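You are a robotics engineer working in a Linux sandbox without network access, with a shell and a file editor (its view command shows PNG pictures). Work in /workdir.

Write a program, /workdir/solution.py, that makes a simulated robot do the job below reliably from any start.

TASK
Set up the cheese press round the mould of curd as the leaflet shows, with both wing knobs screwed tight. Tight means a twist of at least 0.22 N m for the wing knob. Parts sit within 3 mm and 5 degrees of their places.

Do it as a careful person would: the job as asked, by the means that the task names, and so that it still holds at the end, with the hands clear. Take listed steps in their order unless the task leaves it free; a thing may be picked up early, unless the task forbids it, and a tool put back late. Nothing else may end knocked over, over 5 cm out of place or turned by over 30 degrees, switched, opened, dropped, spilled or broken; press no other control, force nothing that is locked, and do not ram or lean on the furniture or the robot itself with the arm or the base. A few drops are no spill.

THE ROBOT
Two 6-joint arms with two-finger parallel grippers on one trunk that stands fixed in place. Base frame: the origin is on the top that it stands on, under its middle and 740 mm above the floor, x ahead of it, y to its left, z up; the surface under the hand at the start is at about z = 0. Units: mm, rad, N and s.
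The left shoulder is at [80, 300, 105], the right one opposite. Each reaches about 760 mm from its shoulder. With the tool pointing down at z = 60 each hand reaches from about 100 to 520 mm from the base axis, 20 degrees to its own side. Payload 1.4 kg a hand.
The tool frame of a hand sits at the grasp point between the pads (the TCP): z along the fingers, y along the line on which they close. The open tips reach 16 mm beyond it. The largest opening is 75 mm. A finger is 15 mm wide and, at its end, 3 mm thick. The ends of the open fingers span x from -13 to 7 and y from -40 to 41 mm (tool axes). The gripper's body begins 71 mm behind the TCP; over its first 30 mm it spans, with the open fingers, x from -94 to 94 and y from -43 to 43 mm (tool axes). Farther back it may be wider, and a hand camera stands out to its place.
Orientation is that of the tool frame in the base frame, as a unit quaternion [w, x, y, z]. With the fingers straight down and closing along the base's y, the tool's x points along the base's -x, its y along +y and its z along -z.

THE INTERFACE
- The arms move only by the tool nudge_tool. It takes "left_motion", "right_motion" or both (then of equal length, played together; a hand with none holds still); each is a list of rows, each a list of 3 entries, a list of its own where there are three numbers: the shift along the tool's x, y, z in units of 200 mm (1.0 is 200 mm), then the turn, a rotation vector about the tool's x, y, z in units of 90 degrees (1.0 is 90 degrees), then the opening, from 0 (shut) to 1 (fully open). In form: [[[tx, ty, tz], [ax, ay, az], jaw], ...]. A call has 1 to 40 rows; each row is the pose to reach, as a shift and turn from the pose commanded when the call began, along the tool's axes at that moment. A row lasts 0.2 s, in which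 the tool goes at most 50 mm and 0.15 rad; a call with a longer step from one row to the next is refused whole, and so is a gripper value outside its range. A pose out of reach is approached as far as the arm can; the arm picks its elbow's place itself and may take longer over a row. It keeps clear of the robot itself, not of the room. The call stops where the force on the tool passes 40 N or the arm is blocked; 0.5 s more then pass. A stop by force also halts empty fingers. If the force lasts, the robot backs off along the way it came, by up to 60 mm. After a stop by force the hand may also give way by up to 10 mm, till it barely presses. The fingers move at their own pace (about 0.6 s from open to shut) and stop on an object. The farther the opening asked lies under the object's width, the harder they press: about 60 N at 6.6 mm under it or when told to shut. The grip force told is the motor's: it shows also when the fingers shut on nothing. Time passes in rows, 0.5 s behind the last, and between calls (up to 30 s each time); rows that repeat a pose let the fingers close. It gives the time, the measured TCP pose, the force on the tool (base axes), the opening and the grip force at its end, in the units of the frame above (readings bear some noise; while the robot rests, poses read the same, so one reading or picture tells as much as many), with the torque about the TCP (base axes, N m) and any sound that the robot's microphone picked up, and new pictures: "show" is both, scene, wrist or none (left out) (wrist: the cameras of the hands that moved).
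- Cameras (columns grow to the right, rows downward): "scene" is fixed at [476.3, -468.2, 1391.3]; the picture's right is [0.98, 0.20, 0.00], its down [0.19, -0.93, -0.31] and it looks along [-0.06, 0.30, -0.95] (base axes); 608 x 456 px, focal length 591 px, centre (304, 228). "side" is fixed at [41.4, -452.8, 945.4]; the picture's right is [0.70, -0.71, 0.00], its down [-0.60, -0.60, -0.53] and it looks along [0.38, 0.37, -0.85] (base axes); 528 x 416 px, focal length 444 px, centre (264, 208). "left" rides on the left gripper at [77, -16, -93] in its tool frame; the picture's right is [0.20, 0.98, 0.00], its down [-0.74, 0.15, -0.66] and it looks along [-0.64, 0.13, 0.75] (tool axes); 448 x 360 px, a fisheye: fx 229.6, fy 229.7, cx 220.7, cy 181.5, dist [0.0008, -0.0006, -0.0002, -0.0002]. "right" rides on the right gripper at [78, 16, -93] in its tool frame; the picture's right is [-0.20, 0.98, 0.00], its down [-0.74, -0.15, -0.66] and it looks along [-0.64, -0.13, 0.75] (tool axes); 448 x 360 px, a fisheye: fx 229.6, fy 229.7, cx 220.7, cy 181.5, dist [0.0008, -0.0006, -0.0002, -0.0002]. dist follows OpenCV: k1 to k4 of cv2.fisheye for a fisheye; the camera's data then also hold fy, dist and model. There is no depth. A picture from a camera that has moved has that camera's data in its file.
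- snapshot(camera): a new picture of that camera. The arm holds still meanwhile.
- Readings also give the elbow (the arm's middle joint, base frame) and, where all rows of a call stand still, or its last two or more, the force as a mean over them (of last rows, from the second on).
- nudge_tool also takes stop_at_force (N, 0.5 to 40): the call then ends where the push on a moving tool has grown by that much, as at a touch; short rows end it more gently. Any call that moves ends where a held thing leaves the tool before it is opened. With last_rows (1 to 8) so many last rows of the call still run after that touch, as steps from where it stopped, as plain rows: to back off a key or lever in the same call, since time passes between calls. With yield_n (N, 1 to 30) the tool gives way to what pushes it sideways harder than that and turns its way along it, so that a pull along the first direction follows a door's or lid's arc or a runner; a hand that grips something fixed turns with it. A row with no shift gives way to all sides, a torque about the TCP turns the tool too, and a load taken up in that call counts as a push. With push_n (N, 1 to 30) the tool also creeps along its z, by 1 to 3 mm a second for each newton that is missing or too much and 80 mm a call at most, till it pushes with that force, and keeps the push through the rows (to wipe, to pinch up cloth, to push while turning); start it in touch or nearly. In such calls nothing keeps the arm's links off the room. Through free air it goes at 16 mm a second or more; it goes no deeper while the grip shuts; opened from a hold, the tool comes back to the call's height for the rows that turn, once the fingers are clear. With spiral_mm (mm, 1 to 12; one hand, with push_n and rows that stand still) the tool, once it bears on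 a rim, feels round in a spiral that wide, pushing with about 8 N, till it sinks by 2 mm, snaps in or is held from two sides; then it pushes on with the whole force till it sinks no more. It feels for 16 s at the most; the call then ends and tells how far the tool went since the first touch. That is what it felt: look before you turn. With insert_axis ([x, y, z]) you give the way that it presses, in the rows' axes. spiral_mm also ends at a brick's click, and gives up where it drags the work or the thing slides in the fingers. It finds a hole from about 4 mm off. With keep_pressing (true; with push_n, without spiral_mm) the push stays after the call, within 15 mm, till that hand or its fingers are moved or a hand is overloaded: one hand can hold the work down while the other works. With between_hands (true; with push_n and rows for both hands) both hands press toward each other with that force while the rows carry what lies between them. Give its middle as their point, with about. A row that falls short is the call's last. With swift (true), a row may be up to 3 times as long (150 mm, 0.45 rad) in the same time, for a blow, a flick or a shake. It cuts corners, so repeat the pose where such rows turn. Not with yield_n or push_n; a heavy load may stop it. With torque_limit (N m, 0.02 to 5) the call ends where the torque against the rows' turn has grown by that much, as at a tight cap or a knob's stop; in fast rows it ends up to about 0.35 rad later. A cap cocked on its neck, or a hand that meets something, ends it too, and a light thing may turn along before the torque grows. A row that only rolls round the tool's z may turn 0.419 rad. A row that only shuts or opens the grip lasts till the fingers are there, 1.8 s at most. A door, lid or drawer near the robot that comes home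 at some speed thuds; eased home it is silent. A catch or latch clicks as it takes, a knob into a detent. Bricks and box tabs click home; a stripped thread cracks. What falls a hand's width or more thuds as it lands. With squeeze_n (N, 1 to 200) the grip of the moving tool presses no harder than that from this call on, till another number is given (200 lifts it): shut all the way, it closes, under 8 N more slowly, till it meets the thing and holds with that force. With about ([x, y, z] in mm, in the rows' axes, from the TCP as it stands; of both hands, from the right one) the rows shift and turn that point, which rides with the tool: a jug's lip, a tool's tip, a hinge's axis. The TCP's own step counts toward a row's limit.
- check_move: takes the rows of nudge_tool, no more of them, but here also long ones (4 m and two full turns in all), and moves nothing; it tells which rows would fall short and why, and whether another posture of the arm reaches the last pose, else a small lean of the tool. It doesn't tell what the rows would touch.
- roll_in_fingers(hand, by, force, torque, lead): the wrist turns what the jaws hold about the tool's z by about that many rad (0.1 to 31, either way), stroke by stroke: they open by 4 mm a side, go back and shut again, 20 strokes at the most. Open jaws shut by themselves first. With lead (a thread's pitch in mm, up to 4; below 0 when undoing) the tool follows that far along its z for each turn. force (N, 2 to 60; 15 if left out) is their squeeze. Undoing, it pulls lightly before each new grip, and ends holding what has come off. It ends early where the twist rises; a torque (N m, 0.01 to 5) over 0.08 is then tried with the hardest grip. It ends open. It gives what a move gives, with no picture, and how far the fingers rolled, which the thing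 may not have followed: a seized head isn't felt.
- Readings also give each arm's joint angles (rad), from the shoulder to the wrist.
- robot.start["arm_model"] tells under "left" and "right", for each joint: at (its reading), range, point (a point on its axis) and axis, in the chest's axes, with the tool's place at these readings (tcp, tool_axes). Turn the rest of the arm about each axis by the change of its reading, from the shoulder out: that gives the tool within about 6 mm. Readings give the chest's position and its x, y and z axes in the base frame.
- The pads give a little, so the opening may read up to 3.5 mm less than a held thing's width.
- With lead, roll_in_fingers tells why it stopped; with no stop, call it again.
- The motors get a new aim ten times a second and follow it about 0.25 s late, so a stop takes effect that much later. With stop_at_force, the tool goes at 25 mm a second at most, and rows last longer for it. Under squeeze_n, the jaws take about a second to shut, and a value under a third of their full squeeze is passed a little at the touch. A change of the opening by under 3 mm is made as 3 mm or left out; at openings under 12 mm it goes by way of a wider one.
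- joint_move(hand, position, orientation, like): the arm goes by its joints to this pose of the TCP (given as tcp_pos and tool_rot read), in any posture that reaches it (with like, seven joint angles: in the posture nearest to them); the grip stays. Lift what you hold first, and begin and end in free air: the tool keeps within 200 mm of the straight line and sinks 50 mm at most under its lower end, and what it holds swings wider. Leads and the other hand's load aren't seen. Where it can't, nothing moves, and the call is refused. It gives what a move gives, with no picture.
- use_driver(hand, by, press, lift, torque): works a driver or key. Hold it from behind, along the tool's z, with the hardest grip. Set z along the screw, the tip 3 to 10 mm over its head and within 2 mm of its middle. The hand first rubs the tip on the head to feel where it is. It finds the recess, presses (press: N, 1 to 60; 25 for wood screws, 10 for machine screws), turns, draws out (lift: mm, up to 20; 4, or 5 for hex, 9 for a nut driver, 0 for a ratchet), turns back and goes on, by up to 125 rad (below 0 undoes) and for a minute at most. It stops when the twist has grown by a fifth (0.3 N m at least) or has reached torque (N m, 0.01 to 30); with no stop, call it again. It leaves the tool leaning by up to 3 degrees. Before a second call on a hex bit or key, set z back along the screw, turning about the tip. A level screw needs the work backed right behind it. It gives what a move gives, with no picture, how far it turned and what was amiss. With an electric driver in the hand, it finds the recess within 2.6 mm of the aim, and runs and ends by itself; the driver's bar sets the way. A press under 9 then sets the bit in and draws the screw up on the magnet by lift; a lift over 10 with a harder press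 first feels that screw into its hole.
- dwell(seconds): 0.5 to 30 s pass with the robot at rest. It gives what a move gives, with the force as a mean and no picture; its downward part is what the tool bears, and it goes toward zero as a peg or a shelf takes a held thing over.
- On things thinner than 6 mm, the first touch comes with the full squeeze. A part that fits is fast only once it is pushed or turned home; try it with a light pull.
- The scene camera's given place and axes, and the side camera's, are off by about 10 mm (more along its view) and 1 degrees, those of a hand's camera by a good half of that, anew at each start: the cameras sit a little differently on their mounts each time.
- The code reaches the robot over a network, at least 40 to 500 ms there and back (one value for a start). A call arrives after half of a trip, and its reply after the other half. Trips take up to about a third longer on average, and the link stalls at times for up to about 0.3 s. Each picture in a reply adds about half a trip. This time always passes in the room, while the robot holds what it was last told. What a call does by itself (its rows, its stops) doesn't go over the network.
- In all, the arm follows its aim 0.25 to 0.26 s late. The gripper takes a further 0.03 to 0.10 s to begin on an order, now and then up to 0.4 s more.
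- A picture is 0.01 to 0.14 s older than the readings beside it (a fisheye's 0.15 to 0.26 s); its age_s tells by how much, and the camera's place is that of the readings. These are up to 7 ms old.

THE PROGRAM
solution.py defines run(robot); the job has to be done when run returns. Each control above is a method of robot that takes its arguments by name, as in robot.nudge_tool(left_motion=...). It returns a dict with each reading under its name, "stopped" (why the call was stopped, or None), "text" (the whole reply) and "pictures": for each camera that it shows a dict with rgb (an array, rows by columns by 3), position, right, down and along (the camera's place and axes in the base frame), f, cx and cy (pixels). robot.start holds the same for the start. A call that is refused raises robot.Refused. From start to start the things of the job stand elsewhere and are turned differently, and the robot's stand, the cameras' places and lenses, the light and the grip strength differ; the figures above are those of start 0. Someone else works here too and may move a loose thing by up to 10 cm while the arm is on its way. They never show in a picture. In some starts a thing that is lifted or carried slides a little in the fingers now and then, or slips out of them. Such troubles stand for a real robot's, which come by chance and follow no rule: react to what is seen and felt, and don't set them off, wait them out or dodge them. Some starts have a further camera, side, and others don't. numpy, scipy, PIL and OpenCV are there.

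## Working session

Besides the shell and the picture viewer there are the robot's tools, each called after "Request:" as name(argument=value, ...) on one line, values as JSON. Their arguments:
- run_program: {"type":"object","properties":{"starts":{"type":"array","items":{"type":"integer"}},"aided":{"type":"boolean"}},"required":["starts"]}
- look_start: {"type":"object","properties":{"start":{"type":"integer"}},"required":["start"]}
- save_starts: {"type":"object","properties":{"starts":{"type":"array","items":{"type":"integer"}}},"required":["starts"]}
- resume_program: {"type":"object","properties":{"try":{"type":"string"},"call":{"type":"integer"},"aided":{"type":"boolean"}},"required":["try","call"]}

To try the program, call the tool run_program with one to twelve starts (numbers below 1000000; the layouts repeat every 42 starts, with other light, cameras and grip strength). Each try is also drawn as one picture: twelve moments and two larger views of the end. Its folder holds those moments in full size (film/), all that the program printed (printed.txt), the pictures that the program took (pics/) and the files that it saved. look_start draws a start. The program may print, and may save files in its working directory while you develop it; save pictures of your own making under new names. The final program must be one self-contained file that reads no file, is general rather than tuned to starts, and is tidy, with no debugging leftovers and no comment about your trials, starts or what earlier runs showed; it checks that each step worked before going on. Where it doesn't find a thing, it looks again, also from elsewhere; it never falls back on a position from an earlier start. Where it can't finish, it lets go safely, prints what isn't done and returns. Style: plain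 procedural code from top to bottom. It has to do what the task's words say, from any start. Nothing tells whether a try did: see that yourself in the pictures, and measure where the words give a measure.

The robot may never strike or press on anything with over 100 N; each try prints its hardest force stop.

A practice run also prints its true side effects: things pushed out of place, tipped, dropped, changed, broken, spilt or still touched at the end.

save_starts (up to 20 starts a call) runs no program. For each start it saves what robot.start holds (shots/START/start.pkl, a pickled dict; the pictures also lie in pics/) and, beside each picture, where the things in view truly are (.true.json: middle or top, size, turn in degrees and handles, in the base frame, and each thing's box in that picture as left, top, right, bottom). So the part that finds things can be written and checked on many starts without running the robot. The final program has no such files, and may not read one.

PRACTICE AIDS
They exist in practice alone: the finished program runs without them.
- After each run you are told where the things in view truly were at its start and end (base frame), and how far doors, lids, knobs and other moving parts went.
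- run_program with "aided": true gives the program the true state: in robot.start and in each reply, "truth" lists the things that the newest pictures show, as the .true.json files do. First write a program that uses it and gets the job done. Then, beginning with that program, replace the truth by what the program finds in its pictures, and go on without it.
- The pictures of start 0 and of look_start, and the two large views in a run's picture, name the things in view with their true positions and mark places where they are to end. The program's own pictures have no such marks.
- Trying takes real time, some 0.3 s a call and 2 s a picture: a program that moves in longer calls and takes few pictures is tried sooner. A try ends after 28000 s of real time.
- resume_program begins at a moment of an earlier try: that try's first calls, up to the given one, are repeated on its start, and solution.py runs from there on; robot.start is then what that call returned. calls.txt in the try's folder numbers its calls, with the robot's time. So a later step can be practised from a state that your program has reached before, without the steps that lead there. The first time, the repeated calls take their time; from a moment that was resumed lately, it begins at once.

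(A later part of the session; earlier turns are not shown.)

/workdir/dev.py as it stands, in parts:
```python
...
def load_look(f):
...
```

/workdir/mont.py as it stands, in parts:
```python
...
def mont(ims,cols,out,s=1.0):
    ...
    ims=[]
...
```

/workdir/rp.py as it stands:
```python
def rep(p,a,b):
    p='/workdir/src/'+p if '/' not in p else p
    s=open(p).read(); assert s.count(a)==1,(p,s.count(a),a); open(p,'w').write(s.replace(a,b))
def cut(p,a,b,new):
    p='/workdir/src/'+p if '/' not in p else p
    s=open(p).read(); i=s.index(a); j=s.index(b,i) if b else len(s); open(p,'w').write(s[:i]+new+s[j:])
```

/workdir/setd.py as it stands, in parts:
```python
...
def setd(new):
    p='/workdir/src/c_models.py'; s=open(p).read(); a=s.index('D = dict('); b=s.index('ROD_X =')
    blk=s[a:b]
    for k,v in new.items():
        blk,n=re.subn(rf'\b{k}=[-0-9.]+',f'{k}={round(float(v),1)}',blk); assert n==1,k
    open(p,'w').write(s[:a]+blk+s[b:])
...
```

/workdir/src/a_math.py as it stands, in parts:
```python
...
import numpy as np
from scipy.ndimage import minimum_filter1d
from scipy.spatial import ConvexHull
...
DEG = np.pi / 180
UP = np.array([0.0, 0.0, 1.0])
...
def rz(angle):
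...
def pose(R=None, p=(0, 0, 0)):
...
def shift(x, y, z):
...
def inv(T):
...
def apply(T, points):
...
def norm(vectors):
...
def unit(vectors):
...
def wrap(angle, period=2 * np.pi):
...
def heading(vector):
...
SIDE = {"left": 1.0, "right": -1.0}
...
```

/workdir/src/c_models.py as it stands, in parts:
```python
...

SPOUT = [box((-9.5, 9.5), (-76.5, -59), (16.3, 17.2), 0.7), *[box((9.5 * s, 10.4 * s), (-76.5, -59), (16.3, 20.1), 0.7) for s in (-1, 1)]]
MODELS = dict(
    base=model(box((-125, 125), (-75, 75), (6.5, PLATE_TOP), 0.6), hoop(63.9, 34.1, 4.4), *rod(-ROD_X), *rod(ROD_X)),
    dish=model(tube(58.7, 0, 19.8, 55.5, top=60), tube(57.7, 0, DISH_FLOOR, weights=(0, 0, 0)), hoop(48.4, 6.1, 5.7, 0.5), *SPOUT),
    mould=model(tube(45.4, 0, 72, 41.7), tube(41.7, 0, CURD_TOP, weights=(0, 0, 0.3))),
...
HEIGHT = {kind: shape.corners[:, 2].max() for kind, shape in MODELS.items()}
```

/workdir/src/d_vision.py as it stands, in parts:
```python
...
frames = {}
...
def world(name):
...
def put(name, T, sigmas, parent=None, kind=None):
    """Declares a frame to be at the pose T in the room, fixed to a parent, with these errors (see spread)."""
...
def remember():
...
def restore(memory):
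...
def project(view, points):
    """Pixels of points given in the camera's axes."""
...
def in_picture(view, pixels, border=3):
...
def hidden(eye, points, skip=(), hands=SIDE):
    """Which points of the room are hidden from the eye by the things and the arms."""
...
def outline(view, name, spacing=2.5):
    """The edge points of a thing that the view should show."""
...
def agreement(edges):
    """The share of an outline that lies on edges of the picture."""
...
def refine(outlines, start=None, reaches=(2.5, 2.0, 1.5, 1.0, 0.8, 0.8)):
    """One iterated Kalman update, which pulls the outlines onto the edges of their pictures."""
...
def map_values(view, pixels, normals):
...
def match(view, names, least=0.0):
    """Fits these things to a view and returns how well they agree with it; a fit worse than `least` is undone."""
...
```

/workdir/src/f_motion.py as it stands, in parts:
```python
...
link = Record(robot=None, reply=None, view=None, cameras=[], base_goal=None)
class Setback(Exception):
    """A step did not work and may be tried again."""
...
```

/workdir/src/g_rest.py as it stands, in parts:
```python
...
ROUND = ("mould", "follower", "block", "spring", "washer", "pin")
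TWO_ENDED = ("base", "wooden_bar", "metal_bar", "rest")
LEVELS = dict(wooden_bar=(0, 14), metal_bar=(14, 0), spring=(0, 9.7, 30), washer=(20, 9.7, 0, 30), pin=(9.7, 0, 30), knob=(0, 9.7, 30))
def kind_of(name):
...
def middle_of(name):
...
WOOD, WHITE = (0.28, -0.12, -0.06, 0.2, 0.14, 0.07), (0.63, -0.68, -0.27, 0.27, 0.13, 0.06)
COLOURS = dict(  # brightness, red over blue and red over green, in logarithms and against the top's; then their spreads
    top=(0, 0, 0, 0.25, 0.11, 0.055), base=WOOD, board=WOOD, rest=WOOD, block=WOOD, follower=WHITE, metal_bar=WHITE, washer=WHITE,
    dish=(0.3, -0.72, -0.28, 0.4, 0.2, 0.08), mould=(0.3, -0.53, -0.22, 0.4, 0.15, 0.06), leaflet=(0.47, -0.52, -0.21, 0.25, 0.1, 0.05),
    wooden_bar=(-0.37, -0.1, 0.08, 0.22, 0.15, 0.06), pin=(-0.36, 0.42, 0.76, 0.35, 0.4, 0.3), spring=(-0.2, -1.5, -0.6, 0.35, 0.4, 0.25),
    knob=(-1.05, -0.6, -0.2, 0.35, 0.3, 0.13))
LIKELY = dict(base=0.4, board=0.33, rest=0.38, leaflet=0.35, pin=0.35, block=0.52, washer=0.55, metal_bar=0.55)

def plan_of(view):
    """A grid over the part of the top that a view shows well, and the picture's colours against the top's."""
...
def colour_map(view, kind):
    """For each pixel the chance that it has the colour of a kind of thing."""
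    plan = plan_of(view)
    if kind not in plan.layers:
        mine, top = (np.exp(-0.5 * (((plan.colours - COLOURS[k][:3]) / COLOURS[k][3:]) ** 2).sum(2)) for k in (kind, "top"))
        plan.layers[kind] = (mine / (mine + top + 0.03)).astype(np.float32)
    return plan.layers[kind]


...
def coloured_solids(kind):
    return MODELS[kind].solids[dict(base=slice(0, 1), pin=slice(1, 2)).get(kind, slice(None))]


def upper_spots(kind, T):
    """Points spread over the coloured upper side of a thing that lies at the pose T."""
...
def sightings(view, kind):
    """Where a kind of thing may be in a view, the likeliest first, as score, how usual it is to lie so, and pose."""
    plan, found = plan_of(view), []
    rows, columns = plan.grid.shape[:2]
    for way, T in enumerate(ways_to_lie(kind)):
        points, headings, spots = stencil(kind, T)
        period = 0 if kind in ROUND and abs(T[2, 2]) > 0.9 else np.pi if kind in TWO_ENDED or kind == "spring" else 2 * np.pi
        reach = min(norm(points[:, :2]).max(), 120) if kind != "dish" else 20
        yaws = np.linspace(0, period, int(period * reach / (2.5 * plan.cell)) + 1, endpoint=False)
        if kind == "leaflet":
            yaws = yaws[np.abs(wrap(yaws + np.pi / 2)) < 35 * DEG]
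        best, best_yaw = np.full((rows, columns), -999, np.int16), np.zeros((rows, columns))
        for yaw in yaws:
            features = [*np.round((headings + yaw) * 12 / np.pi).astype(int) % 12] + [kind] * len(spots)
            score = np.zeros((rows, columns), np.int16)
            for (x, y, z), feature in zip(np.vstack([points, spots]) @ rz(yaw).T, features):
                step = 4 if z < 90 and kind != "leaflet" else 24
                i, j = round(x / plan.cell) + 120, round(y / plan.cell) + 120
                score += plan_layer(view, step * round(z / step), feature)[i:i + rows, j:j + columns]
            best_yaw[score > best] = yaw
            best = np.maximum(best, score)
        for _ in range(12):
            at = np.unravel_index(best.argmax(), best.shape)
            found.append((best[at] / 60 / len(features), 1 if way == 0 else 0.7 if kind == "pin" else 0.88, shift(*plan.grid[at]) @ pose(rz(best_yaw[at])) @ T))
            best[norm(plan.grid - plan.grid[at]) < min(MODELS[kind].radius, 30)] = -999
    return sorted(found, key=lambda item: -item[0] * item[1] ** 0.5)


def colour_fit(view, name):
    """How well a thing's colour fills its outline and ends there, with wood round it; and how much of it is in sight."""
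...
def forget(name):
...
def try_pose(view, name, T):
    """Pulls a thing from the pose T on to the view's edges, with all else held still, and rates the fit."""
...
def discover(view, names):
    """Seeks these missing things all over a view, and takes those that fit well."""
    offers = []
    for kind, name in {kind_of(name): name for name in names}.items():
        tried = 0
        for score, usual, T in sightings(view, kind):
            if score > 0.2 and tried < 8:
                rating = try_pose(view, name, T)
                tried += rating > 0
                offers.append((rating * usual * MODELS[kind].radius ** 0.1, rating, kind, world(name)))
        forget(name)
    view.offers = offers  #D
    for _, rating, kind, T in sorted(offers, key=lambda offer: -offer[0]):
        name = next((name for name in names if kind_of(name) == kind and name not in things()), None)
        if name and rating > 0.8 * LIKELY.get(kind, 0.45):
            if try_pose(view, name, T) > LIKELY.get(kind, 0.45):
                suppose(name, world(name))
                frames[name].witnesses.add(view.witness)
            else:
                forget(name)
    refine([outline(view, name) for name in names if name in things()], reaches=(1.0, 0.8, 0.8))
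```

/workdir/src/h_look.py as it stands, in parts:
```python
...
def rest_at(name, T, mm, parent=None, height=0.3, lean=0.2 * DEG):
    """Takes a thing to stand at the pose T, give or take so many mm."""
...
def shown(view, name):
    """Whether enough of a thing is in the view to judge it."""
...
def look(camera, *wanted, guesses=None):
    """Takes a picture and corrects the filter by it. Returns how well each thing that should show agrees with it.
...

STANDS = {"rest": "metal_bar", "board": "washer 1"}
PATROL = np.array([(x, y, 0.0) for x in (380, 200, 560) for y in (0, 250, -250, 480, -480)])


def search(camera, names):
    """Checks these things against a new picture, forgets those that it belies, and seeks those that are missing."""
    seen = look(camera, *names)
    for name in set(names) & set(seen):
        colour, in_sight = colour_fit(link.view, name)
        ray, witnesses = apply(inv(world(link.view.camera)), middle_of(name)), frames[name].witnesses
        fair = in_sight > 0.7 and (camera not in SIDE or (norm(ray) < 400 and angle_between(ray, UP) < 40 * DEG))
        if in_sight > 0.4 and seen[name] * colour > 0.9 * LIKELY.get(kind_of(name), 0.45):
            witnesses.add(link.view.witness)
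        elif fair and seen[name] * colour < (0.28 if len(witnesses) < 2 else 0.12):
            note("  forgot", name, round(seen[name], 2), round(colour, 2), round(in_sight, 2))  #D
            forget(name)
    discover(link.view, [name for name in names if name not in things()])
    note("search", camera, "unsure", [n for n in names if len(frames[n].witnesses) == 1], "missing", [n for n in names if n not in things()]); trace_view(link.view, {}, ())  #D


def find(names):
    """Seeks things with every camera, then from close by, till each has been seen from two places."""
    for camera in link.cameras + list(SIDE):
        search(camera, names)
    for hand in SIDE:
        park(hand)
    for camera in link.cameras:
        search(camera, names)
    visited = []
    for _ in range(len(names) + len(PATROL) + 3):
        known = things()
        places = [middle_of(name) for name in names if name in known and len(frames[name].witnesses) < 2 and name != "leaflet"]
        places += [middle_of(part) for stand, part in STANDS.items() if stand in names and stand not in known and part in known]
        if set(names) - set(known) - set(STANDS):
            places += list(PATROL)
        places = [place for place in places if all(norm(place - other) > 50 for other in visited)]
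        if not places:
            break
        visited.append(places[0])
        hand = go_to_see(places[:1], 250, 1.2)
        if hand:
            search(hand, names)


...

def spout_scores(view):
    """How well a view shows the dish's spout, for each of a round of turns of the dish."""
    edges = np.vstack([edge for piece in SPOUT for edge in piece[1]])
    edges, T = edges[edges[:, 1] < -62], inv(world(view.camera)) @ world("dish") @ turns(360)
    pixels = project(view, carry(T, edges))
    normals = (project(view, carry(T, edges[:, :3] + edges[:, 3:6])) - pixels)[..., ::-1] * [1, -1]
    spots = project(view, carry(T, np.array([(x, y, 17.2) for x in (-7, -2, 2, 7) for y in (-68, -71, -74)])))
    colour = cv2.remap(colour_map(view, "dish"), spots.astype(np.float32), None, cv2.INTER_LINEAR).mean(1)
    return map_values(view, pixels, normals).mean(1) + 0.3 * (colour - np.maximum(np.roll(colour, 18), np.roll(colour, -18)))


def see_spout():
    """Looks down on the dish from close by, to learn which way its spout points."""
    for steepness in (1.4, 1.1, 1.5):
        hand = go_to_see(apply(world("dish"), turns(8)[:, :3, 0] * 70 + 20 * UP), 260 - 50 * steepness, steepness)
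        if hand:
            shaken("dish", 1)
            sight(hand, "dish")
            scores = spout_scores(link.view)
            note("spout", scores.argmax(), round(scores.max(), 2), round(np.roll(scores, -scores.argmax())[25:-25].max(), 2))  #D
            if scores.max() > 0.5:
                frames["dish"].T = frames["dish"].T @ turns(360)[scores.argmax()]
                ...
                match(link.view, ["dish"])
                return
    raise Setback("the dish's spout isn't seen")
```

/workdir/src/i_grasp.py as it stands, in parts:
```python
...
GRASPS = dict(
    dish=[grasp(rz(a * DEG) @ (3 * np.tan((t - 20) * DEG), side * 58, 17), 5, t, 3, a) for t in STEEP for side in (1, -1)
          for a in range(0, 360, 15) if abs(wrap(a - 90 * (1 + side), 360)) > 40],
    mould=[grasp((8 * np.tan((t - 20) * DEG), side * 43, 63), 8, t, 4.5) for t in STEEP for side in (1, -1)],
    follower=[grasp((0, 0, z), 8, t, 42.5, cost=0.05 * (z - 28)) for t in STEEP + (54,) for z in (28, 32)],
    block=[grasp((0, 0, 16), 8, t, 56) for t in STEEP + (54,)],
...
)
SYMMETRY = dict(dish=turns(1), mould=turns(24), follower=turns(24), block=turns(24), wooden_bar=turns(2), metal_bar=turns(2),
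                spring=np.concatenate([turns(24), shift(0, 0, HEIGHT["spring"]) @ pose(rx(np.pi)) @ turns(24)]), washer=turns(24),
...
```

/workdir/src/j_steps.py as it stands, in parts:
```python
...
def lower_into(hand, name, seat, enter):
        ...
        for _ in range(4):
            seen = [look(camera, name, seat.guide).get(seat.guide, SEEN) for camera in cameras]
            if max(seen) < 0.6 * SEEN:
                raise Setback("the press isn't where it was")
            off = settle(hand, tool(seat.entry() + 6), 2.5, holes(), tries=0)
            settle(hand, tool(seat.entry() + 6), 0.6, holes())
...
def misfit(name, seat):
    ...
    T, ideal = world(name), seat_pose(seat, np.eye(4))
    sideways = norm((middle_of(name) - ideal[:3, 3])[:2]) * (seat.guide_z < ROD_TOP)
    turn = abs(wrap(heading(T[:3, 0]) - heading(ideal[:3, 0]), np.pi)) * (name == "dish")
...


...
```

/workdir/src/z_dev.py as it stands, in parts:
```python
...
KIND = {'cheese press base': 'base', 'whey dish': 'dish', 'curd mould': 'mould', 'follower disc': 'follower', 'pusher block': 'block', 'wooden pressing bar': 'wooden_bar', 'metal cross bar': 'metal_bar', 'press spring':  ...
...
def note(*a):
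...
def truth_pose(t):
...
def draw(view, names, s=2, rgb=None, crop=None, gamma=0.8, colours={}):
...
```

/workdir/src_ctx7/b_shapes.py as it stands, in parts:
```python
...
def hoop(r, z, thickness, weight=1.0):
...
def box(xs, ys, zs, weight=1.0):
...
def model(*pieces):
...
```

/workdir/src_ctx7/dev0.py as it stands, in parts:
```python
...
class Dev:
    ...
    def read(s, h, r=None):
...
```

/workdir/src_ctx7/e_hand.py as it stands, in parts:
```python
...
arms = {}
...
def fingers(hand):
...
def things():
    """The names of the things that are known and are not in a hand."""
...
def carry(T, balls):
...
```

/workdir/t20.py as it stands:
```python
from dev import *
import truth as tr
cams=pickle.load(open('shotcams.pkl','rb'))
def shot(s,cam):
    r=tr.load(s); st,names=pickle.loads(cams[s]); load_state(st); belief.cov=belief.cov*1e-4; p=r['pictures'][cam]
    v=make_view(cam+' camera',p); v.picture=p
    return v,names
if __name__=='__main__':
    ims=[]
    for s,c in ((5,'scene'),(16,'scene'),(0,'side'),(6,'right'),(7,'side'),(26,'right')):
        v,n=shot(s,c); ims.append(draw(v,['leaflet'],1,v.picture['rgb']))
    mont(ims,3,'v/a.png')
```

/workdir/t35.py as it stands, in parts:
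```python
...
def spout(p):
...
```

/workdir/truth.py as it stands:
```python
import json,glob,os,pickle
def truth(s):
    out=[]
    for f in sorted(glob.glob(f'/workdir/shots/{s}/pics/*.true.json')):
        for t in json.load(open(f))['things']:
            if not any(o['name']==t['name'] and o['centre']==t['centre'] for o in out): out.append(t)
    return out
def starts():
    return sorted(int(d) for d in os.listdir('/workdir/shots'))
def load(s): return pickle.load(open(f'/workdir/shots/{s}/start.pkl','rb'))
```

```bash
cd /workdir && python3 - <<'E'
from rp import *
cut('src/c_models.py','SPOUT = [','MODELS = dict(','''SPOUT = model(box((-9.7, 9.7), (-76.2, -59), (16.5, 17.7)), *[box((9.7 * s, 10.5 * s), (-76.2, -59), (16.5, 20.1)) for s in (-1, 1)])
''')
rep('src/c_models.py','hoop(48.4, 6.1, 5.7, 0.5), *SPOUT),','hoop(48.4, 6.1, 5.7, 0.5), (SPOUT.solids, [])),')
rep('src/g_rest.py','''        period = 0 if kind in ROUND and abs(T[2, 2]) > 0.9 else''','''        period = 0 if kind in (*ROUND, "dish") and abs(T[2, 2]) > 0.9 else''')
rep('src/g_rest.py','''        reach = min(norm(points[:, :2]).max(), 120) if kind != "dish" else 20
''','''        reach = min(norm(points[:, :2]).max(), 120)
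''')
rep('src/g_rest.py','dict(base=slice(0, 1), pin=slice(1, 2))','dict(base=slice(0, 1), dish=slice(0, 2), pin=slice(1, 2))')
f='src/h_look.py'
cut(f,'def spout_scores(view):','def see_spout():','''def aim_spout(view, reach):
    """Turns the dish by up to so many degrees, till its spout fits a view. Tells whether the view shows that well enough."""
    edges, angles = SPOUT.edges[SPOUT.edges[:, 1] < -62], np.arange(-reach, reach, 0.5) * DEG
    T = inv(world(view.camera)) @ world("dish") @ np.array([pose(rz(angle)) for angle in angles])
    pixels = project(view, carry(T, edges))
    normals = (project(view, carry(T, edges[:, :3] + edges[:, 3:6])) - pixels)[..., ::-1] * [1, -1]
    spots = project(view, carry(T, np.array([(x, y, 17.7) for x in (-7, -2, 2, 7) for y in (-68, -71, -74)])))
    colour = cv2.remap(colour_map(view, "dish"), spots.astype(np.float32), None, cv2.INTER_LINEAR).mean(1)
    scores = map_values(view, pixels, normals).mean(1)
    best = (scores + 0.2 * colour).argmax()
    weights = np.maximum(scores - 0.7 * scores[best], 0) * (np.abs(angles - angles[best]) < 3 * DEG)
    askance = abs(unit(apply(T[best], SPOUT.middle)) @ T[best, :3, 0])
    view.spout = (scores[best], askance, weights @ angles / weights.sum() / DEG, colour[best]); note("spout", np.array(view.spout))  #D
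    if scores[best] < 0.3 or askance > 0.55:
        return False
    frames["dish"].T = frames["dish"].T @ pose(rz(weights @ angles / weights.sum()))
    return True


''')
cut(f,'            scores = spout_scores(link.view)','    raise Setback("the dish\'s spout','''            if aim_spout(link.view, 180):
                return
''')
rep('src/j_steps.py','''            look(camera, name, seat.guide)
        inward''','''            look(camera, name, seat.guide)
            if name == "dish":
                aim_spout(link.view, 12)
        inward''')
rep('src/j_steps.py','sideways = norm((middle_of(name) - ideal[:3, 3])[:2])','sideways = norm((apply(T, HEIGHT[kind_of(name)] / 2 * UP) - ideal[:3, 3])[:2])')
E
cat > t36.py <<'E'
from dev import *
R=[]
for k,run in enumerate(('043_start5','043_start3','043_start12','043_start16')):
    for f in sorted(glob.glob(f'runs/{run}/dbg/*.pkl'))[30:300:3]:
        v,d=load_look(f)
        t={KIND[t['name']]:t for t in d['truth']}
        if 'dish' not in d['found'] or world('dish')[2,3]<20 or 'dish' not in t or 'base' not in t or not v.fisheye: continue
        refine([outline(v,'dish')])
        m=wrap(heading(world('dish')[:3,0])-heading(world('base')[:3,0])-(t['dish']['yaw']-t['base']['yaw'])*DEG,np.pi)/DEG
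        held=frames['dish'].parent in SIDE
        aim_spout(v,12 if held else 180); R.append((k,held,*v.spout[:2],m+v.spout[2],v.spout[3]))
R=np.array(R)
for a,b in ((0,.2),(.2,.35),(.35,.5),(.5,.65),(.65,1)):
  for c,d in ((-1,.2),(.2,.3),(.3,.4),(.4,1)):
    s=R[(R[:,3]>=a)&(R[:,3]<b)&(R[:,2]>=c)&(R[:,2]<d)]
    if len(s): print('askance',a,'score',c,'n',len(s),'held',int(s[:,1].sum()),'mean %.1f rms %.1f max %.1f'%(s[:,4].mean(),np.sqrt((s[:,4]**2).mean()),np.abs(s[:,4]).max()),'col %.2f'%s[:,5].min())
E
OMP_NUM_THREADS=1 timeout 550 python3 t36.py 2>&1 | tail -22
```

```text
askance 0 score 0.2 n 3 held 2 mean -4.9 rms 7.6 max 13.1 col 0.29
askance 0 score 0.3 n 8 held 0 mean -0.7 rms 0.8 max 1.1 col 0.39
askance 0 score 0.4 n 24 held 11 mean 0.1 rms 0.4 max 0.9 col 0.44
askance 0.2 score 0.3 n 6 held 0 mean -35.2 rms 58.7 max 102.1 col 0.22
askance 0.2 score 0.4 n 39 held 16 mean 0.1 rms 0.8 max 3.0 col 0.62
askance 0.35 score 0.2 n 5 held 5 mean -2.2 rms 4.0 max 6.0 col 0.62
askance 0.35 score 0.3 n 30 held 23 mean 2.9 rms 4.1 max 6.1 col 0.69
askance 0.35 score 0.4 n 34 held 0 mean 0.7 rms 1.0 max 2.7 col 0.70
askance 0.5 score -1 n 1 held 0 mean -6.1 rms 6.1 max 6.1 col 0.87
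askance 0.5 score 0.2 n 1 held 1 mean -4.9 rms 4.9 max 4.9 col 0.85
askance 0.5 score 0.3 n 26 held 23 mean -7.4 rms 8.9 max 24.0 col 0.04
askance 0.5 score 0.4 n 57 held 13 mean -3.6 rms 7.5 max 25.1 col 0.03
askance 0.65 score -1 n 2 held 0 mean -10.5 rms 10.5 max 11.3 col 0.84
askance 0.65 score 0.3 n 9 held 3 mean -3.1 rms 3.7 max 5.3 col 0.56
askance 0.65 score 0.4 n 33 held 14 mean -1.7 rms 2.8 max 6.8 col 0.05
```

```bash
cd /workdir && python3 - <<'E'
from rp import *
f='src/h_look.py'
cut(f,'def aim_spout(view, reach):','def see_spout():','''def aim_spout(view, reach):
    """Turns the dish by up to so many degrees, till its spout fits a view. Tells whether the view shows that well enough."""
    sides = SPOUT.edges[(SPOUT.edges[:, 1] < -62) & (np.abs(SPOUT.edges[:, 4]) > 0.9)]
    angles = np.arange(-reach, reach, 0.2) * DEG
    T = inv(world(view.camera)) @ world("dish") @ np.array([pose(rz(angle)) for angle in angles])
    pixels = project(view, carry(T, sides))
    normals = (project(view, carry(T, sides[:, :3] + sides[:, 3:6])) - pixels)[..., ::-1] * [1, -1]
    spots = project(view, carry(T, np.array([(x, y, 17.7) for x in (-7, -2, 2, 7) for y in (-68, -71, -74)])))
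    colour = cv2.remap(colour_map(view, "dish"), spots.astype(np.float32), None, cv2.INTER_LINEAR).mean(1)
    values = maximum_filter1d(map_values(view, pixels, normals), 5, axis=0)
    scores = np.sqrt(np.prod([np.maximum(values[:, sides[:, 0] * side > 0].mean(1), 0) for side in (-1, 1)], 0))
    best = (scores * (0.3 + colour)).argmax()
    weights = np.maximum(scores - 0.8 * scores[best], 0) * (np.abs(angles - angles[best]) < 3 * DEG) + 1e-9
    askance = abs(unit(apply(T[best], SPOUT.middle)) @ T[best, :3, 0])
    view.spout = (scores[best], askance, weights @ angles / weights.sum() / DEG, colour[best]); note("spout", np.array(view.spout))  #D
    if scores[best] < 0.4 or colour[best] < 0.35 or askance > 0.45:
        return False
    frames["dish"].T = frames["dish"].T @ pose(rz(weights @ angles / weights.sum()))
    return True


''')
rep('src/a_math.py','import minimum_filter1d','import maximum_filter1d, minimum_filter1d')
E
sed -i 's/((-1,.2),(.2,.3),(.3,.4),(.4,1))/((-1,.3),(.3,.4),(.4,.5),(.5,1))/; s/((0,.2),(.2,.35),(.35,.5),(.5,.65),(.65,1))/((0,.3),(.3,.45),(.45,.6),(.6,1))/' t36.py
OMP_NUM_THREADS=1 timeout 550 python3 t36.py 2>&1 | tail -22
```

```text
askance 0 score -1 n 2 held 2 mean -0.1 rms 1.4 max 1.5 col 0.38
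askance 0 score 0.4 n 7 held 0 mean -15.1 rms 38.1 max 100.8 col 0.31
askance 0 score 0.5 n 56 held 26 mean -1.9 rms 13.7 max 102.1 col 0.44
askance 0.3 score 0.3 n 11 held 10 mean -2.2 rms 3.0 max 4.1 col 0.81
askance 0.3 score 0.4 n 7 held 1 mean 0.5 rms 1.6 max 3.1 col 0.86
askance 0.3 score 0.5 n 28 held 1 mean 0.7 rms 1.1 max 2.7 col 0.66
askance 0.45 score -1 n 4 held 3 mean -7.9 rms 11.2 max 20.6 col 0.15
askance 0.45 score 0.3 n 19 held 17 mean -8.4 rms 10.2 max 24.5 col 0.14
askance 0.45 score 0.4 n 22 held 8 mean -8.6 rms 12.5 max 24.8 col 0.04
askance 0.45 score 0.5 n 29 held 10 mean -0.5 rms 1.1 max 2.1 col 0.29
askance 0.6 score 0.3 n 7 held 5 mean -4.9 rms 5.3 max 8.4 col 0.54
askance 0.6 score 0.4 n 33 held 23 mean -3.4 rms 4.7 max 18.7 col 0.54
askance 0.6 score 0.5 n 53 held 5 mean -1.3 rms 2.5 max 5.5 col 0.21
```

```bash
cd /workdir && python3 - <<'E'
from rp import *
f='src/h_look.py'
rep(f,'''for x in (-7, -2, 2, 7) for y in (-68, -71, -74)])))
    colour = cv2.remap(colour_map(view, "dish"), spots.astype(np.float32), None, cv2.INTER_LINEAR).mean(1)
''','''for y in (-68, -71, -74, -86) for x in (-6, -2, 2, 6)])))
    colour = cv2.remap(colour_map(view, "dish"), spots.astype(np.float32), None, cv2.INTER_LINEAR) @ np.repeat([1, 1, 1, -2.5], 4) / 12
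''')
rep(f,'scores[best] < 0.4 or colour[best] < 0.35 or askance > 0.45','scores[best] < 0.47 or colour[best] < 0.25 or askance > 0.55')
rep(f,'if aim_spout(link.view, 180):','if (frames["dish"].parent and aim_spout(link.view, 20)) or aim_spout(link.view, 180):')
rep('src/i_grasp.py','''SYMMETRY = dict(''','''for dish_grasp in GRASPS["dish"]:
    sight_line = SPOUT.middle - apply(dish_grasp.T, np.array([77.0, 0, -93]))
    dish_grasp.cost += 1.5 * unit(sight_line)[0] ** 2 + 0.5 * (apply(inv(dish_grasp.T), SPOUT.middle)[0] < -25)
SYMMETRY = dict(''')
E
sed -i "s/        aim_spout(v,12 if held else 180); R/        if aim_spout(v,12 if held else 180): R/" t36.py; OMP_NUM_THREADS=1 timeout 550 python3 t36.py 2>&1 | tail -22
cat > t37.py <<'E'
from dev import *
ims=[]
for f in sorted(glob.glob('runs/043_start5/dbg/*.pkl'))[:44][1::2]:
    v,d=load_look(f); v.witness=0; P=np.array([145,-3,16.]); c=project(v,apply(inv(world(v.camera)),P))
    if not in_picture(v,c,40): continue
    discover(v,['wooden_bar']); o=[(round(r,2),T[:3,3].round(),round(T[2,1],2)) for _,r,k,T in v.offers if norm(T[:3,3]-P)<50]
    print(f[-12:],[(round(s,2),T[:3,3].round().tolist(),round(T[2,1],1)) for s,u,T in sightings(v,'wooden_bar') if norm(T[:3,3]-P)<50][:2],o[:3])
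    ims.append(cv2.resize(draw(v,things(),2,v.picture['rgb'],(c,130)),(400,400)))
mont(ims[:8],4,'v/a.png')
E
OMP_NUM_THREADS=1 python3 t37.py
```

```text
askance 0 score 0.4 n 4 held 0 mean -0.9 rms 1.0 max 1.5 col 0.47
askance 0 score 0.5 n 49 held 19 mean -2.2 rms 14.6 max 102.1 col 0.31
askance 0.3 score 0.5 n 26 held 2 mean 0.7 rms 1.1 max 2.7 col 0.62
askance 0.45 score 0.5 n 9 held 0 mean 0.5 rms 0.6 max 0.9 col 0.92
02_scene.pkl [(np.float64(0.41), [157.0, -7.0, 8.0], np.float64(0.5)), (np.float64(0.41), [157.0, -46.0, 8.0], np.float64(0.5))] []
004_side.pkl [(np.float64(0.47), [153.0, 2.0, 0.0], np.float64(0.0)), (np.float64(0.5), [161.0, -1.0, 8.0], np.float64(-0.5))] [(np.float32(0.23), array([153.,   3.,  -3.]), np.float64(-0.01)), (np.float32(0.32), array([160.,   4.,   7.]), np.float64(-0.54)), (np.float32(0.24), array([149.,  -4.,  11.]), np.float64(0.0))]
10_scene.pkl [(np.float64(0.42), [148.0, 2.0, 8.0], np.float64(0.5)), (np.float64(0.41), [148.0, -34.0, 8.0], np.float64(0.5))] []
012_side.pkl [] []
14_right.pkl [(np.float64(0.41), [157.0, -42.0, 8.0], np.float64(-0.5)), (np.float64(0.4), [157.0, 2.0, 8.0], np.float64(-0.5))] [(np.float32(0.16), array([155., -41.,   6.]), np.float64(-0.5)), (np.float32(0.36), array([155.,   5.,   6.]), np.float64(-0.5)), (np.float32(0.18), array([149., -43.,  14.]), np.float64(0.34))]
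016_left.pkl [] []
20_right.pkl [(np.float64(0.33), [172.0, 26.0, 8.0], np.float64(0.5))] []
026_left.pkl [(np.float64(0.42), [153.0, 4.0, 8.0], np.float64(-0.5)), (np.float64(0.41), [146.0, 15.0, 8.0], np.float64(0.5))] [(0.0, array([153.,   4.,   8.]), np.float64(-0.5)), (0.0, array([146.,  15.,   8.]), np.float64(0.5)), (0.0, array([144., -15.,   8.]), np.float64(0.5))]
```

View /workdir/v/a.png

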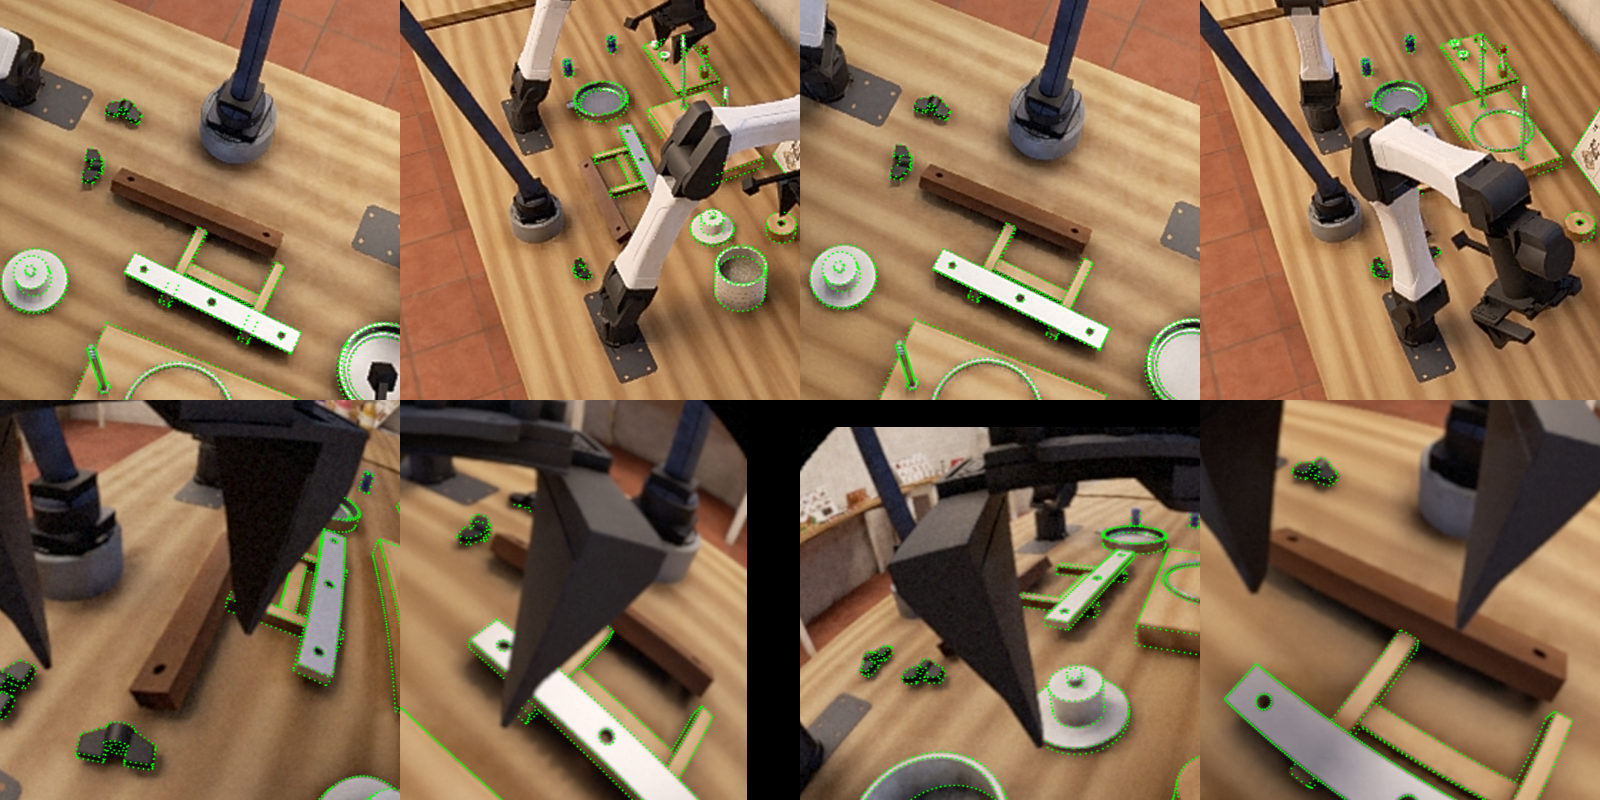

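```bash
cd /workdir && cat > t38.py <<'E'
from t20 import *
kind=sys.argv[1]; R=[]; C=[]
for s in tr.starts():
    t=[t for t in tr.truth(s) if KIND[t['name']]==kind]
    if not t: continue
    for cam in ('scene','side'):
        v,n=shot(s,cam); put(kind,truth_pose(t[0]),(0,0,0,0),None,kind)
        c,vis=colour_fit(v,kind)
        if vis<0.7: continue
        r=try_pose(v,kind,truth_pose(t[0])); a=agreement(outline(v,kind)); c,vis=colour_fit(v,kind)
        sp=upper_spots(kind,world(kind)); sp=sp[~hidden(world(v.camera)[:3,3],sp,[kind])]; px=project(v,apply(inv(world(v.camera)),sp)).round().astype(int); px=px[in_picture(v,px)]
        col=np.median(plan_of(v).colours[px[:,1],px[:,0]],0); C.append((t[0]['tilt']>15,cam=='side',*col))
        R.append((r,a,c))
        if r<0.5: print(s,cam,t[0]['tilt'],np.array([r,a,c]),np.array(v.last),col)
C=np.array(C); print(np.percentile(R,[10,50],axis=0))
for l in (0,1):
  for sd in (0,1):
    x=C[(C[:,0]==l)&(C[:,1]==sd)][:,2:]
    if len(x): print('lean',l,'side',sd,len(x),x.mean(0),x.std(0))
E
OMP_NUM_THREADS=1 python3 t38.py wooden_bar | cut -c1-110 | tail -24
```

```text
1 scene 0 [0.26 0.81 0.33] [0.27 0.05 0.97 1.  ] [-0.04 -0.22 -0.01]
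3 scene 0 [0.26 0.67 0.39] [0.35 0.09 0.91 1.  ] [-0.16 -0.15 -0.01]
5 scene 29 [0.   0.84 0.06] [0.17 0.16 0.99 1.  ] [-0.64  0.26  0.22]
5 side 29 [0.27 0.59 0.46] [0.47 0.19 0.95 0.96] [-0.16 -0.08  0.05]
8 side 0 [0.38 0.79 0.48] [0.56 0.28 0.71 1.  ] [-0.52  0.06  0.18]
12 scene 0 [0.3  0.71 0.42] [0.41 0.14 0.93 0.87] [-0.16 -0.15  0.02]
21 side 0 [0.42 0.69 0.6 ] [0.66 0.21 0.47 0.95] [-0.59 -0.01  0.14]
22 scene 28 [0.25 0.79 0.32] [0.36 0.17 1.   1.  ] [-0.68  0.25  0.19]
24 scene 0 [0.   0.83 0.04] [0.04 0.01 0.99 1.  ] [ 0.25 -0.34 -0.07]
28 scene 33 [0.44 0.8  0.55] [0.51 0.16 1.   0.87] [-0.55  0.15  0.15]
32 scene 28 [0.   0.86 0.21] [0.3  0.19 1.   0.75] [-0.1  -0.13  0.02]
32 side 28 [0.   0.77 0.13] [0.21 0.15 0.99 1.  ] [-0.7   0.2   0.18]
33 side 0 [0.45 0.76 0.59] [0.61 0.25 0.76 1.  ] [-0.57  0.03  0.15]
34 side 0 [0.48 0.71 0.68] [0.66 0.23 0.67 0.74] [-0.29 -0.11  0.06]
35 scene 33 [0.44 0.74 0.59] [0.51 0.11 1.   1.  ] [-0.55  0.13  0.16]
36 side 0 [0.48 0.71 0.67] [0.68 0.26 0.75 1.  ] [-0.35 -0.18  0.06]
37 scene 0 [0.33 0.76 0.44] [0.42 0.15 1.   1.  ] [-0.09 -0.2   0.  ]
40 scene 5 [0.37 0.7  0.53] [0.55 0.22 0.95 1.  ] [-0.33 -0.12  0.05]
[[0.27 0.66 0.42]
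 [0.61 0.76 0.83]]
lean 0 side 0 33 [-0.32 -0.1   0.06] [0.15 0.07 0.04]
lean 0 side 1 28 [-0.44 -0.04  0.11] [0.08 0.07 0.03]
lean 1 side 0 5 [-0.5   0.13  0.15] [0.21 0.14 0.07]
lean 1 side 1 3 [-0.46  0.07  0.13] [0.22 0.11 0.05]
```

```bash
cd /workdir && python3 - <<'E'
from rp import *
f='src/g_rest.py'
rep(f,'''    wooden_bar=(-0.37, -0.1, 0.08, 0.22, 0.15, 0.06), pin''','''    wooden_bar=(-0.37, -0.08, 0.08, 0.17, 0.11, 0.045), pin''')
rep(f,'''LIKELY = dict(''','''GLOSS = dict(wooden_bar=np.array([0.27, -0.19, -0.09]))
LIKELY = dict(''')
cut(f,'        mine, top = (np.exp(','        plan.layers[kind] =','''        shades = [COLOURS[kind][:3] + k * GLOSS[kind] for k in (-1, 0, 0.8)] if kind in GLOSS else [COLOURS[kind][:3]]
        mine = np.max([np.exp(-0.5 * norm((plan.colours - shade) / COLOURS[kind][3:]) ** 2) for shade in shades], 0)
        top = np.exp(-0.5 * norm(plan.colours / COLOURS["top"][3:]) ** 2)
''')
E
export OMP_NUM_THREADS=1; python3 t38.py wooden_bar | cut -c1-110 | tail -19 | head -15 & python3 t38.py rest > o1.txt; wait; tail -14 o1.txt | cut -c1-110; wc -l o1.txt
```

```text
3 scene 0 [0.44 0.67 0.66] [0.54 0.1  0.91 1.  ] [-0.16 -0.15 -0.01]
5 scene 29 [0.41 0.87 0.47] [0.44 0.13 0.98 1.  ] [-0.65  0.26  0.21]
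5 side 29 [0.32 0.59 0.54] [0.47 0.11 0.95 0.96] [-0.16 -0.08  0.05]
12 scene 0 [0.44 0.71 0.62] [0.53 0.12 0.93 0.87] [-0.16 -0.15  0.02]
24 scene 0 [0.   0.83 0.19] [0.18 0.05 0.99 1.  ] [ 0.25 -0.34 -0.07]
32 scene 28 [0.47 0.88 0.54] [0.47 0.12 0.99 0.75] [-0.12 -0.12  0.02]
32 side 28 [0.45 0.79 0.57] [0.5  0.13 0.99 1.  ] [-0.72  0.2   0.18]
[[0.5  0.66 0.68]
 [0.66 0.76 0.9 ]]
lean 0 side 0 33 [-0.32 -0.1   0.06] [0.15 0.07 0.04]
lean 0 side 1 28 [-0.44 -0.04  0.11] [0.08 0.07 0.03]
lean 1 side 0 5 [-0.51  0.13  0.15] [0.2  0.14 0.07]
lean 1 side 1 3 [-0.46  0.07  0.13] [0.23 0.11 0.06]
14 side 0 [0.46 0.69 0.67] [0.4  0.16 0.96 0.72] [ 0.3  -0.16 -0.08]
24 scene 0 [ 0.    0.69 -0.59] [0.29 0.66 0.97 0.79] [ 0.75 -0.35 -0.17]
40 scene 0 [0.49 0.6  0.81] [0.54 0.27 0.94 0.81] [ 0.13 -0.18 -0.07]
[[0.37 0.64 0.42]
 [0.76 0.69 1.1 ]]
lean 0 side 0 6 [ 0.36 -0.18 -0.09] [0.2  0.08 0.04]
lean 0 side 1 3 [ 0.34 -0.16 -0.08] [0.03 0.01 0.  ]
7 o1.txt
```

```bash
cd /workdir && python3 - <<'E'
from rp import *
f='src/g_rest.py'
rep(f,'if score > 0.2 and tried < 8:','if score > 0.2 and tried < 14:')
rep(f,'board=WOOD, rest=WOOD,','board=WOOD,')
rep(f,'board=0.33, rest=0.38,','board=0.33,')
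rep(f,'("base", "wooden_bar", "metal_bar", "rest")','("base", "wooden_bar", "metal_bar")')
f='src/h_look.py'
cut(f,'STANDS = {','PATROL =','')
rep(f,'''def search(camera, names):''','''def find_rest(view):
    """Seeks the bars' rest, which they mostly hide, to either side under the metal bar."""
    bar, fits = world("metal_bar"), []
    for side in (-33, 33):
        put("rest", pose(rz(heading(bar[:3, 0])), (*bar[:2, 3], 0)) @ shift(0, side, 0), (2, 0.3, 0, 1 * DEG), None, "rest")
        before = remember()
        fits.append((match(view, ["rest"]), world("rest")))
        restore(before)
    fit, T = max(fits, key=lambda item: item[0])
    note("rest", [round(f, 2) for f, _ in fits])  #D
    if fit > 0.45:
        rest_at("rest", T, 3)
    else:
        forget("rest")


def search(camera, names):''')
rep(f,'''    note("search", camera''','''    if "metal_bar" in names and "metal_bar" in things() and "rest" not in things() and shown(link.view, "metal_bar"):
        find_rest(link.view)
    note("search", camera''')
rep(f,'''        places += [middle_of(part) for stand, part in STANDS.items() if stand in names and stand not in known and part in known]
        if set(names) - set(known) - set(STANDS):
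''','''        places += [middle_of(part) for stand, part in (("rest", "metal_bar"), ("board", "washer 1")) if part in names and part in known and stand not in known]
        if set(names) - set(known) - {"board"}:
''')
s=open('src/y_run.py').read().replace('*STANDS','"board"'); open('src/y_run.py','w').write(s)
E
sed -i 's/\*STANDS/"board"/' t28.py; grep -n -B12 -A12 SETBACK runs/043_start16/log.txt | head -40 | cut -c1-150; timeout 500 bash /tmp/run28.sh | grep -v "bad {} once.*none \[\]" | sed 's/once.*none/none/'
```

```text
12-[8 21s] search side unsure ['follower', 'knob 2'] missing []
13-[10 29s] look 13 right 3 {'mould': 0.11, 'block': 0.07}
14-[10 29s] search right unsure ['knob 2'] missing []
15-[12 36s] look 15 right 9 {'leaflet': 0.16, 'base': 0.17, 'mould': 0.16, 'board': 0.2, 'spring 1': 0.16, 'spring 2': 0.15}
16-[12 36s] search right unsure [] missing []
17-[12 36s] survey {'base': 5, 'leaflet': 2, 'rest': 6, 'board': 5, 'dish': 5, 'mould': 2, 'follower': 3, 'block': 2, 'wooden_bar': 10, 'spring 1': 4,
18-[12 36s] ===== set_base base checkpoint 12 cpu 19
19-[12 36s] goal [504.75 149.55  -5.55] 28
20-[12 36s]   truth base [542.0, 155.0, 112.0] [0.0, 224.0] 7.0 0
21-[12 36s]   mine [542.59 158.99  -5.55] 6.4 base [542.59 158.99  -5.55] 6.4
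22-[12 36s] drag right 3.2 [-26.98 -44.02   0.  ] z 94 tilt 68
23-[14 44s] look 17 right 9 {'base': 0.14, 'rest': 0.19, 'board': 0.16, 'spring 1': 0.09, 'pin': 0.02}
24:[14 44s] SETBACK the base isn't where it was
25-[15 44s] look 18 scene 9 {'base': 0.7}
26-[16 44s] look 19 side 9 {'base': 0.6}
27-[16 44s] goal [504.75 149.55  -5.55] 28
28-[16 44s]   truth base [542.0, 155.0, 112.0] [0.0, 224.0] 7.0 0
29-[16 44s]   mine [543.36 159.93  -5.28] 6.0 base [543.36 159.93  -5.28] 6.0
30-[16 44s] drag right 3.8 [-27.67 -45.68  -0.28] z 114 tilt 68
31-[18 52s] look 20 right 5 {'base': 0.58}
32-[20 55s] look 21 right 5 {'base': 0.56}
33-[22 59s]   gap 7.7
34-[23 63s]   pull 3.0 [4.01 7.58 0.89] [6.0, 8.1, -1.7]
35-[24 65s]   pull 4.5 [-0.07  4.92  0.67] [6.3, 7.6, -0.4]
36-[25 66s] LAG [-0.3  -1.44  1.72  7.01  3.97 -0.35] clock: 66.2 left_tcp_pos: [159.5, 502.3, 242.5] left_tool_rot: [0.154, -0.533, 0.828, 0.085] lef
--
116-[160 303s] look 57 left 6 {'base': 0.51, 'dish': 0.55}
117-[160 303s] true up [[-0.3, 0.5, -0.4], [-0.4, 0.7, -0.8]]
118-[164 308s] look 58 left 6 {'base': 0.52, 'dish': 0.57}
119-[164 308s] true up [[1.4, 0.2, 0.2], [1.2, 0.5, 0.6]]
120-[168 313s] look 59 left 6 {'base': 0.51, 'dish': 0.59}
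121-[168 313s] true up [[0.7, 0.5, 0.3], [0.6, 0.7, 0.7]]
122-[172 320s] seated [-0.01  1.46  0.37] [0.4, 0.0, 1.2]
123-[176 325s] look 60 left 6 {'dish': 0.67}
124-[176 325s] placed dish seen [0.67] [ 0.57 -0.75 30.66] high 0.6 lean 0.4
125-[178 331s] look 61 left 9 {'dish': 0.73}
126-[178 331s] spout 3 0.8 0.2
127-[178 331s] misfit 9.3 0.8 0.2 4.4
128:[178 331s] SETBACK the dish doesn't sit well
129-[179 331s] look 62 scene 9 {'base': 0.65}
0 12s med 28 bad {dish: (56, 2)} none [mould]
1 10s med 5 bad {dish: (77, 3)} none []
3 12s med 6 bad {dish: (44, 2), wooden: (15, 1), rest: (71, 0)} none []
5 15s med 16 bad {dish: (64, 2), washer 2: (36, 1), pin: (25, 1)} none [wooden]
6 13s med 23 bad {pin: (235, 1)} none []
7 13s med 10 bad {} none [leaflet]
8 15s med 18 bad {dish: (52, 2)} none []
9 15s med 9 bad {board: (74, 3), dish: (28, 2), knob 2: (1110, 1)} none [washer 2]
10 11s med 4 bad {dish: (49, 3)} none []
12 10s med 4 bad {dish: (63, 2), rest: (66, 0)} none []
13 10s med 9 bad {dish: (73, 2)} none []
14 11s med 8 bad {dish: (18, 3), rest: (70, 0)} none []
15 10s med 9 bad {dish: (31, 3), wooden: (19, 1), rest: (77, 0)} none []
16 10s med 16 bad {dish: (75, 2)} none []
17 14s med 11 bad {dish: (93, 2), rest: (74, 0)} none [board]
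19 10s med 14 bad {dish: (68, 2), rest: (77, 0)} none []
21 10s med 18 bad {dish: (87, 2), wooden: (28, 3), rest: (80, 0)} none []
22 10s med 7 bad {dish: (37, 2)} none []
23 10s med 10 bad {dish: (26, 2), rest: (80, 0)} none []
24 15s med 9 bad {rest: (73, 0)} none [knob 2]
25 14s med 22 bad {dish: (51, 2), rest: (86, 0)} none [wooden]
26 12s med 16 bad {dish: (37, 2)} none [leaflet]
27 9s med 11 bad {dish: (31, 3)} none []
28 10s med 7 bad {dish: (46, 3), rest: (68, 0)} none []
29 10s med 18 bad {dish: (57, 2), rest: (80, 0)} none []
30 12s med 10 bad {dish: (68, 2)} none [block]
32 11s med 5 bad {rest: (83, 0)} none []
33 12s med 27 bad {dish: (50, 2), rest: (79, 0)} none [block]
34 13s med 12 bad {dish: (57, 1)} none [block]
35 9s med 11 bad {dish: (49, 3)} none []
36 12s med 10 bad {spring 2: (49, 1)} none []
37 12s med 13 bad {dish: (68, 2)} none []
38 11s med 7 bad {dish: (54, 2)} none []
39 11s med 18 bad {knob 2: (35, 1)} none []
40 11s med 6 bad {rest: (74, 0)} none []
41 11s med 10 bad {dish: (62, 3), rest: (82, 0)} none [leaflet]
42 13s med 9 bad {dish: (32, 2), pin: (50, 1)} none []
43 10s med 13 bad {dish: (78, 3)} none []
60 12s med 4 bad {wooden: (16, 1), rest: (67, 0)} none [pin]
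```

```bash
cd /workdir && head -11 runs/043_start16/log.txt | cut -c1-150; cat > t39.py <<'E'
from dev import *
ims=[]
for f in sorted(glob.glob('runs/%s/dbg/*.pkl'%sys.argv[1])):
    i=int(os.path.basename(f)[:3])
    if i in map(int,sys.argv[2].split(',')):
        v,d=load_look(f); ims.append(draw(v,things()+(fingers(v.camera.split()[0]) if v.fisheye else []),1.15,v.picture['rgb'])); print(i,v.camera,{h:(arms[h].errors[:6]/DEG).round(1) for h in SIDE})
mont(ims,3,'v/a.png')
E
OMP_NUM_THREADS=1 python3 t39.py 043_start16 5,7,13,15,17,20
```

```text
[1 0s] search scene unsure ['base', 'leaflet', 'rest', 'board', 'mould', 'follower', 'block', 'wooden_bar', 'spring 1', 'spring 2', 'metal_bar', 'wash
[2 0s] look 3 side 13 {'leaflet': 0.18, 'base': 0.61}
[2 0s]   forgot leaflet 0.18 0.75 0.79
[2 0s] search side unsure ['leaflet', 'dish', 'follower', 'washer 1', 'washer 2', 'knob 2'] missing []
[3 0s] search left unsure ['leaflet', 'follower', 'knob 2'] missing []
[4 0s] search right unsure ['leaflet', 'follower', 'knob 2'] missing []
[7 21s] look 9 scene 17 {'leaflet': 0.22, 'base': 0.68}
[7 21s]   forgot leaflet 0.22 1.1 0.82
[7 21s] search scene unsure ['leaflet', 'follower', 'knob 2'] missing []
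[8 21s] look 11 side 13 {'leaflet': 0.39, 'base': 0.62, 'knob 2': 0.28}
[8 21s]   forgot knob 2 0.28 0.29 1.0
5 left camera {'left': array([-0.2,  0.5, -0.8, -0.4,  1.1, -0.1]), 'right': array([0., 0., 0., 0., 0., 0.])}
7 right camera {'left': array([-0.1,  0.1, -0.4, -0.2,  1.2, -0.5]), 'right': array([0.8, 1. , 0.1, 2.6, 1.7, 0.8])}
13 right camera {'left': array([-0.3, -0.3, -0. , -0.1,  1.1, -0.3]), 'right': array([ 0.2,  0.9,  0.2,  2. ,  1.3, -0.3])}
15 right camera {'left': array([-0.6, -0.2, -0.1, -0.1,  1.1, -0.2]), 'right': array([ 0.3,  0.4,  0.7,  1.6,  0.9, -1.6])}
17 right camera {'left': array([-0.6, -0.3, -0.1, -0.1,  1.1, -0.1]), 'right': array([ 0.2,  0.5,  0.4,  1.3,  0.6, -2. ])}
20 right camera {'left': array([-0.5, -0.1, -0.2, -0.2,  1.1, -0.2]), 'right': array([ 0.6,  1.1, -0.3,  1.7,  0.7, -2.3])}
```

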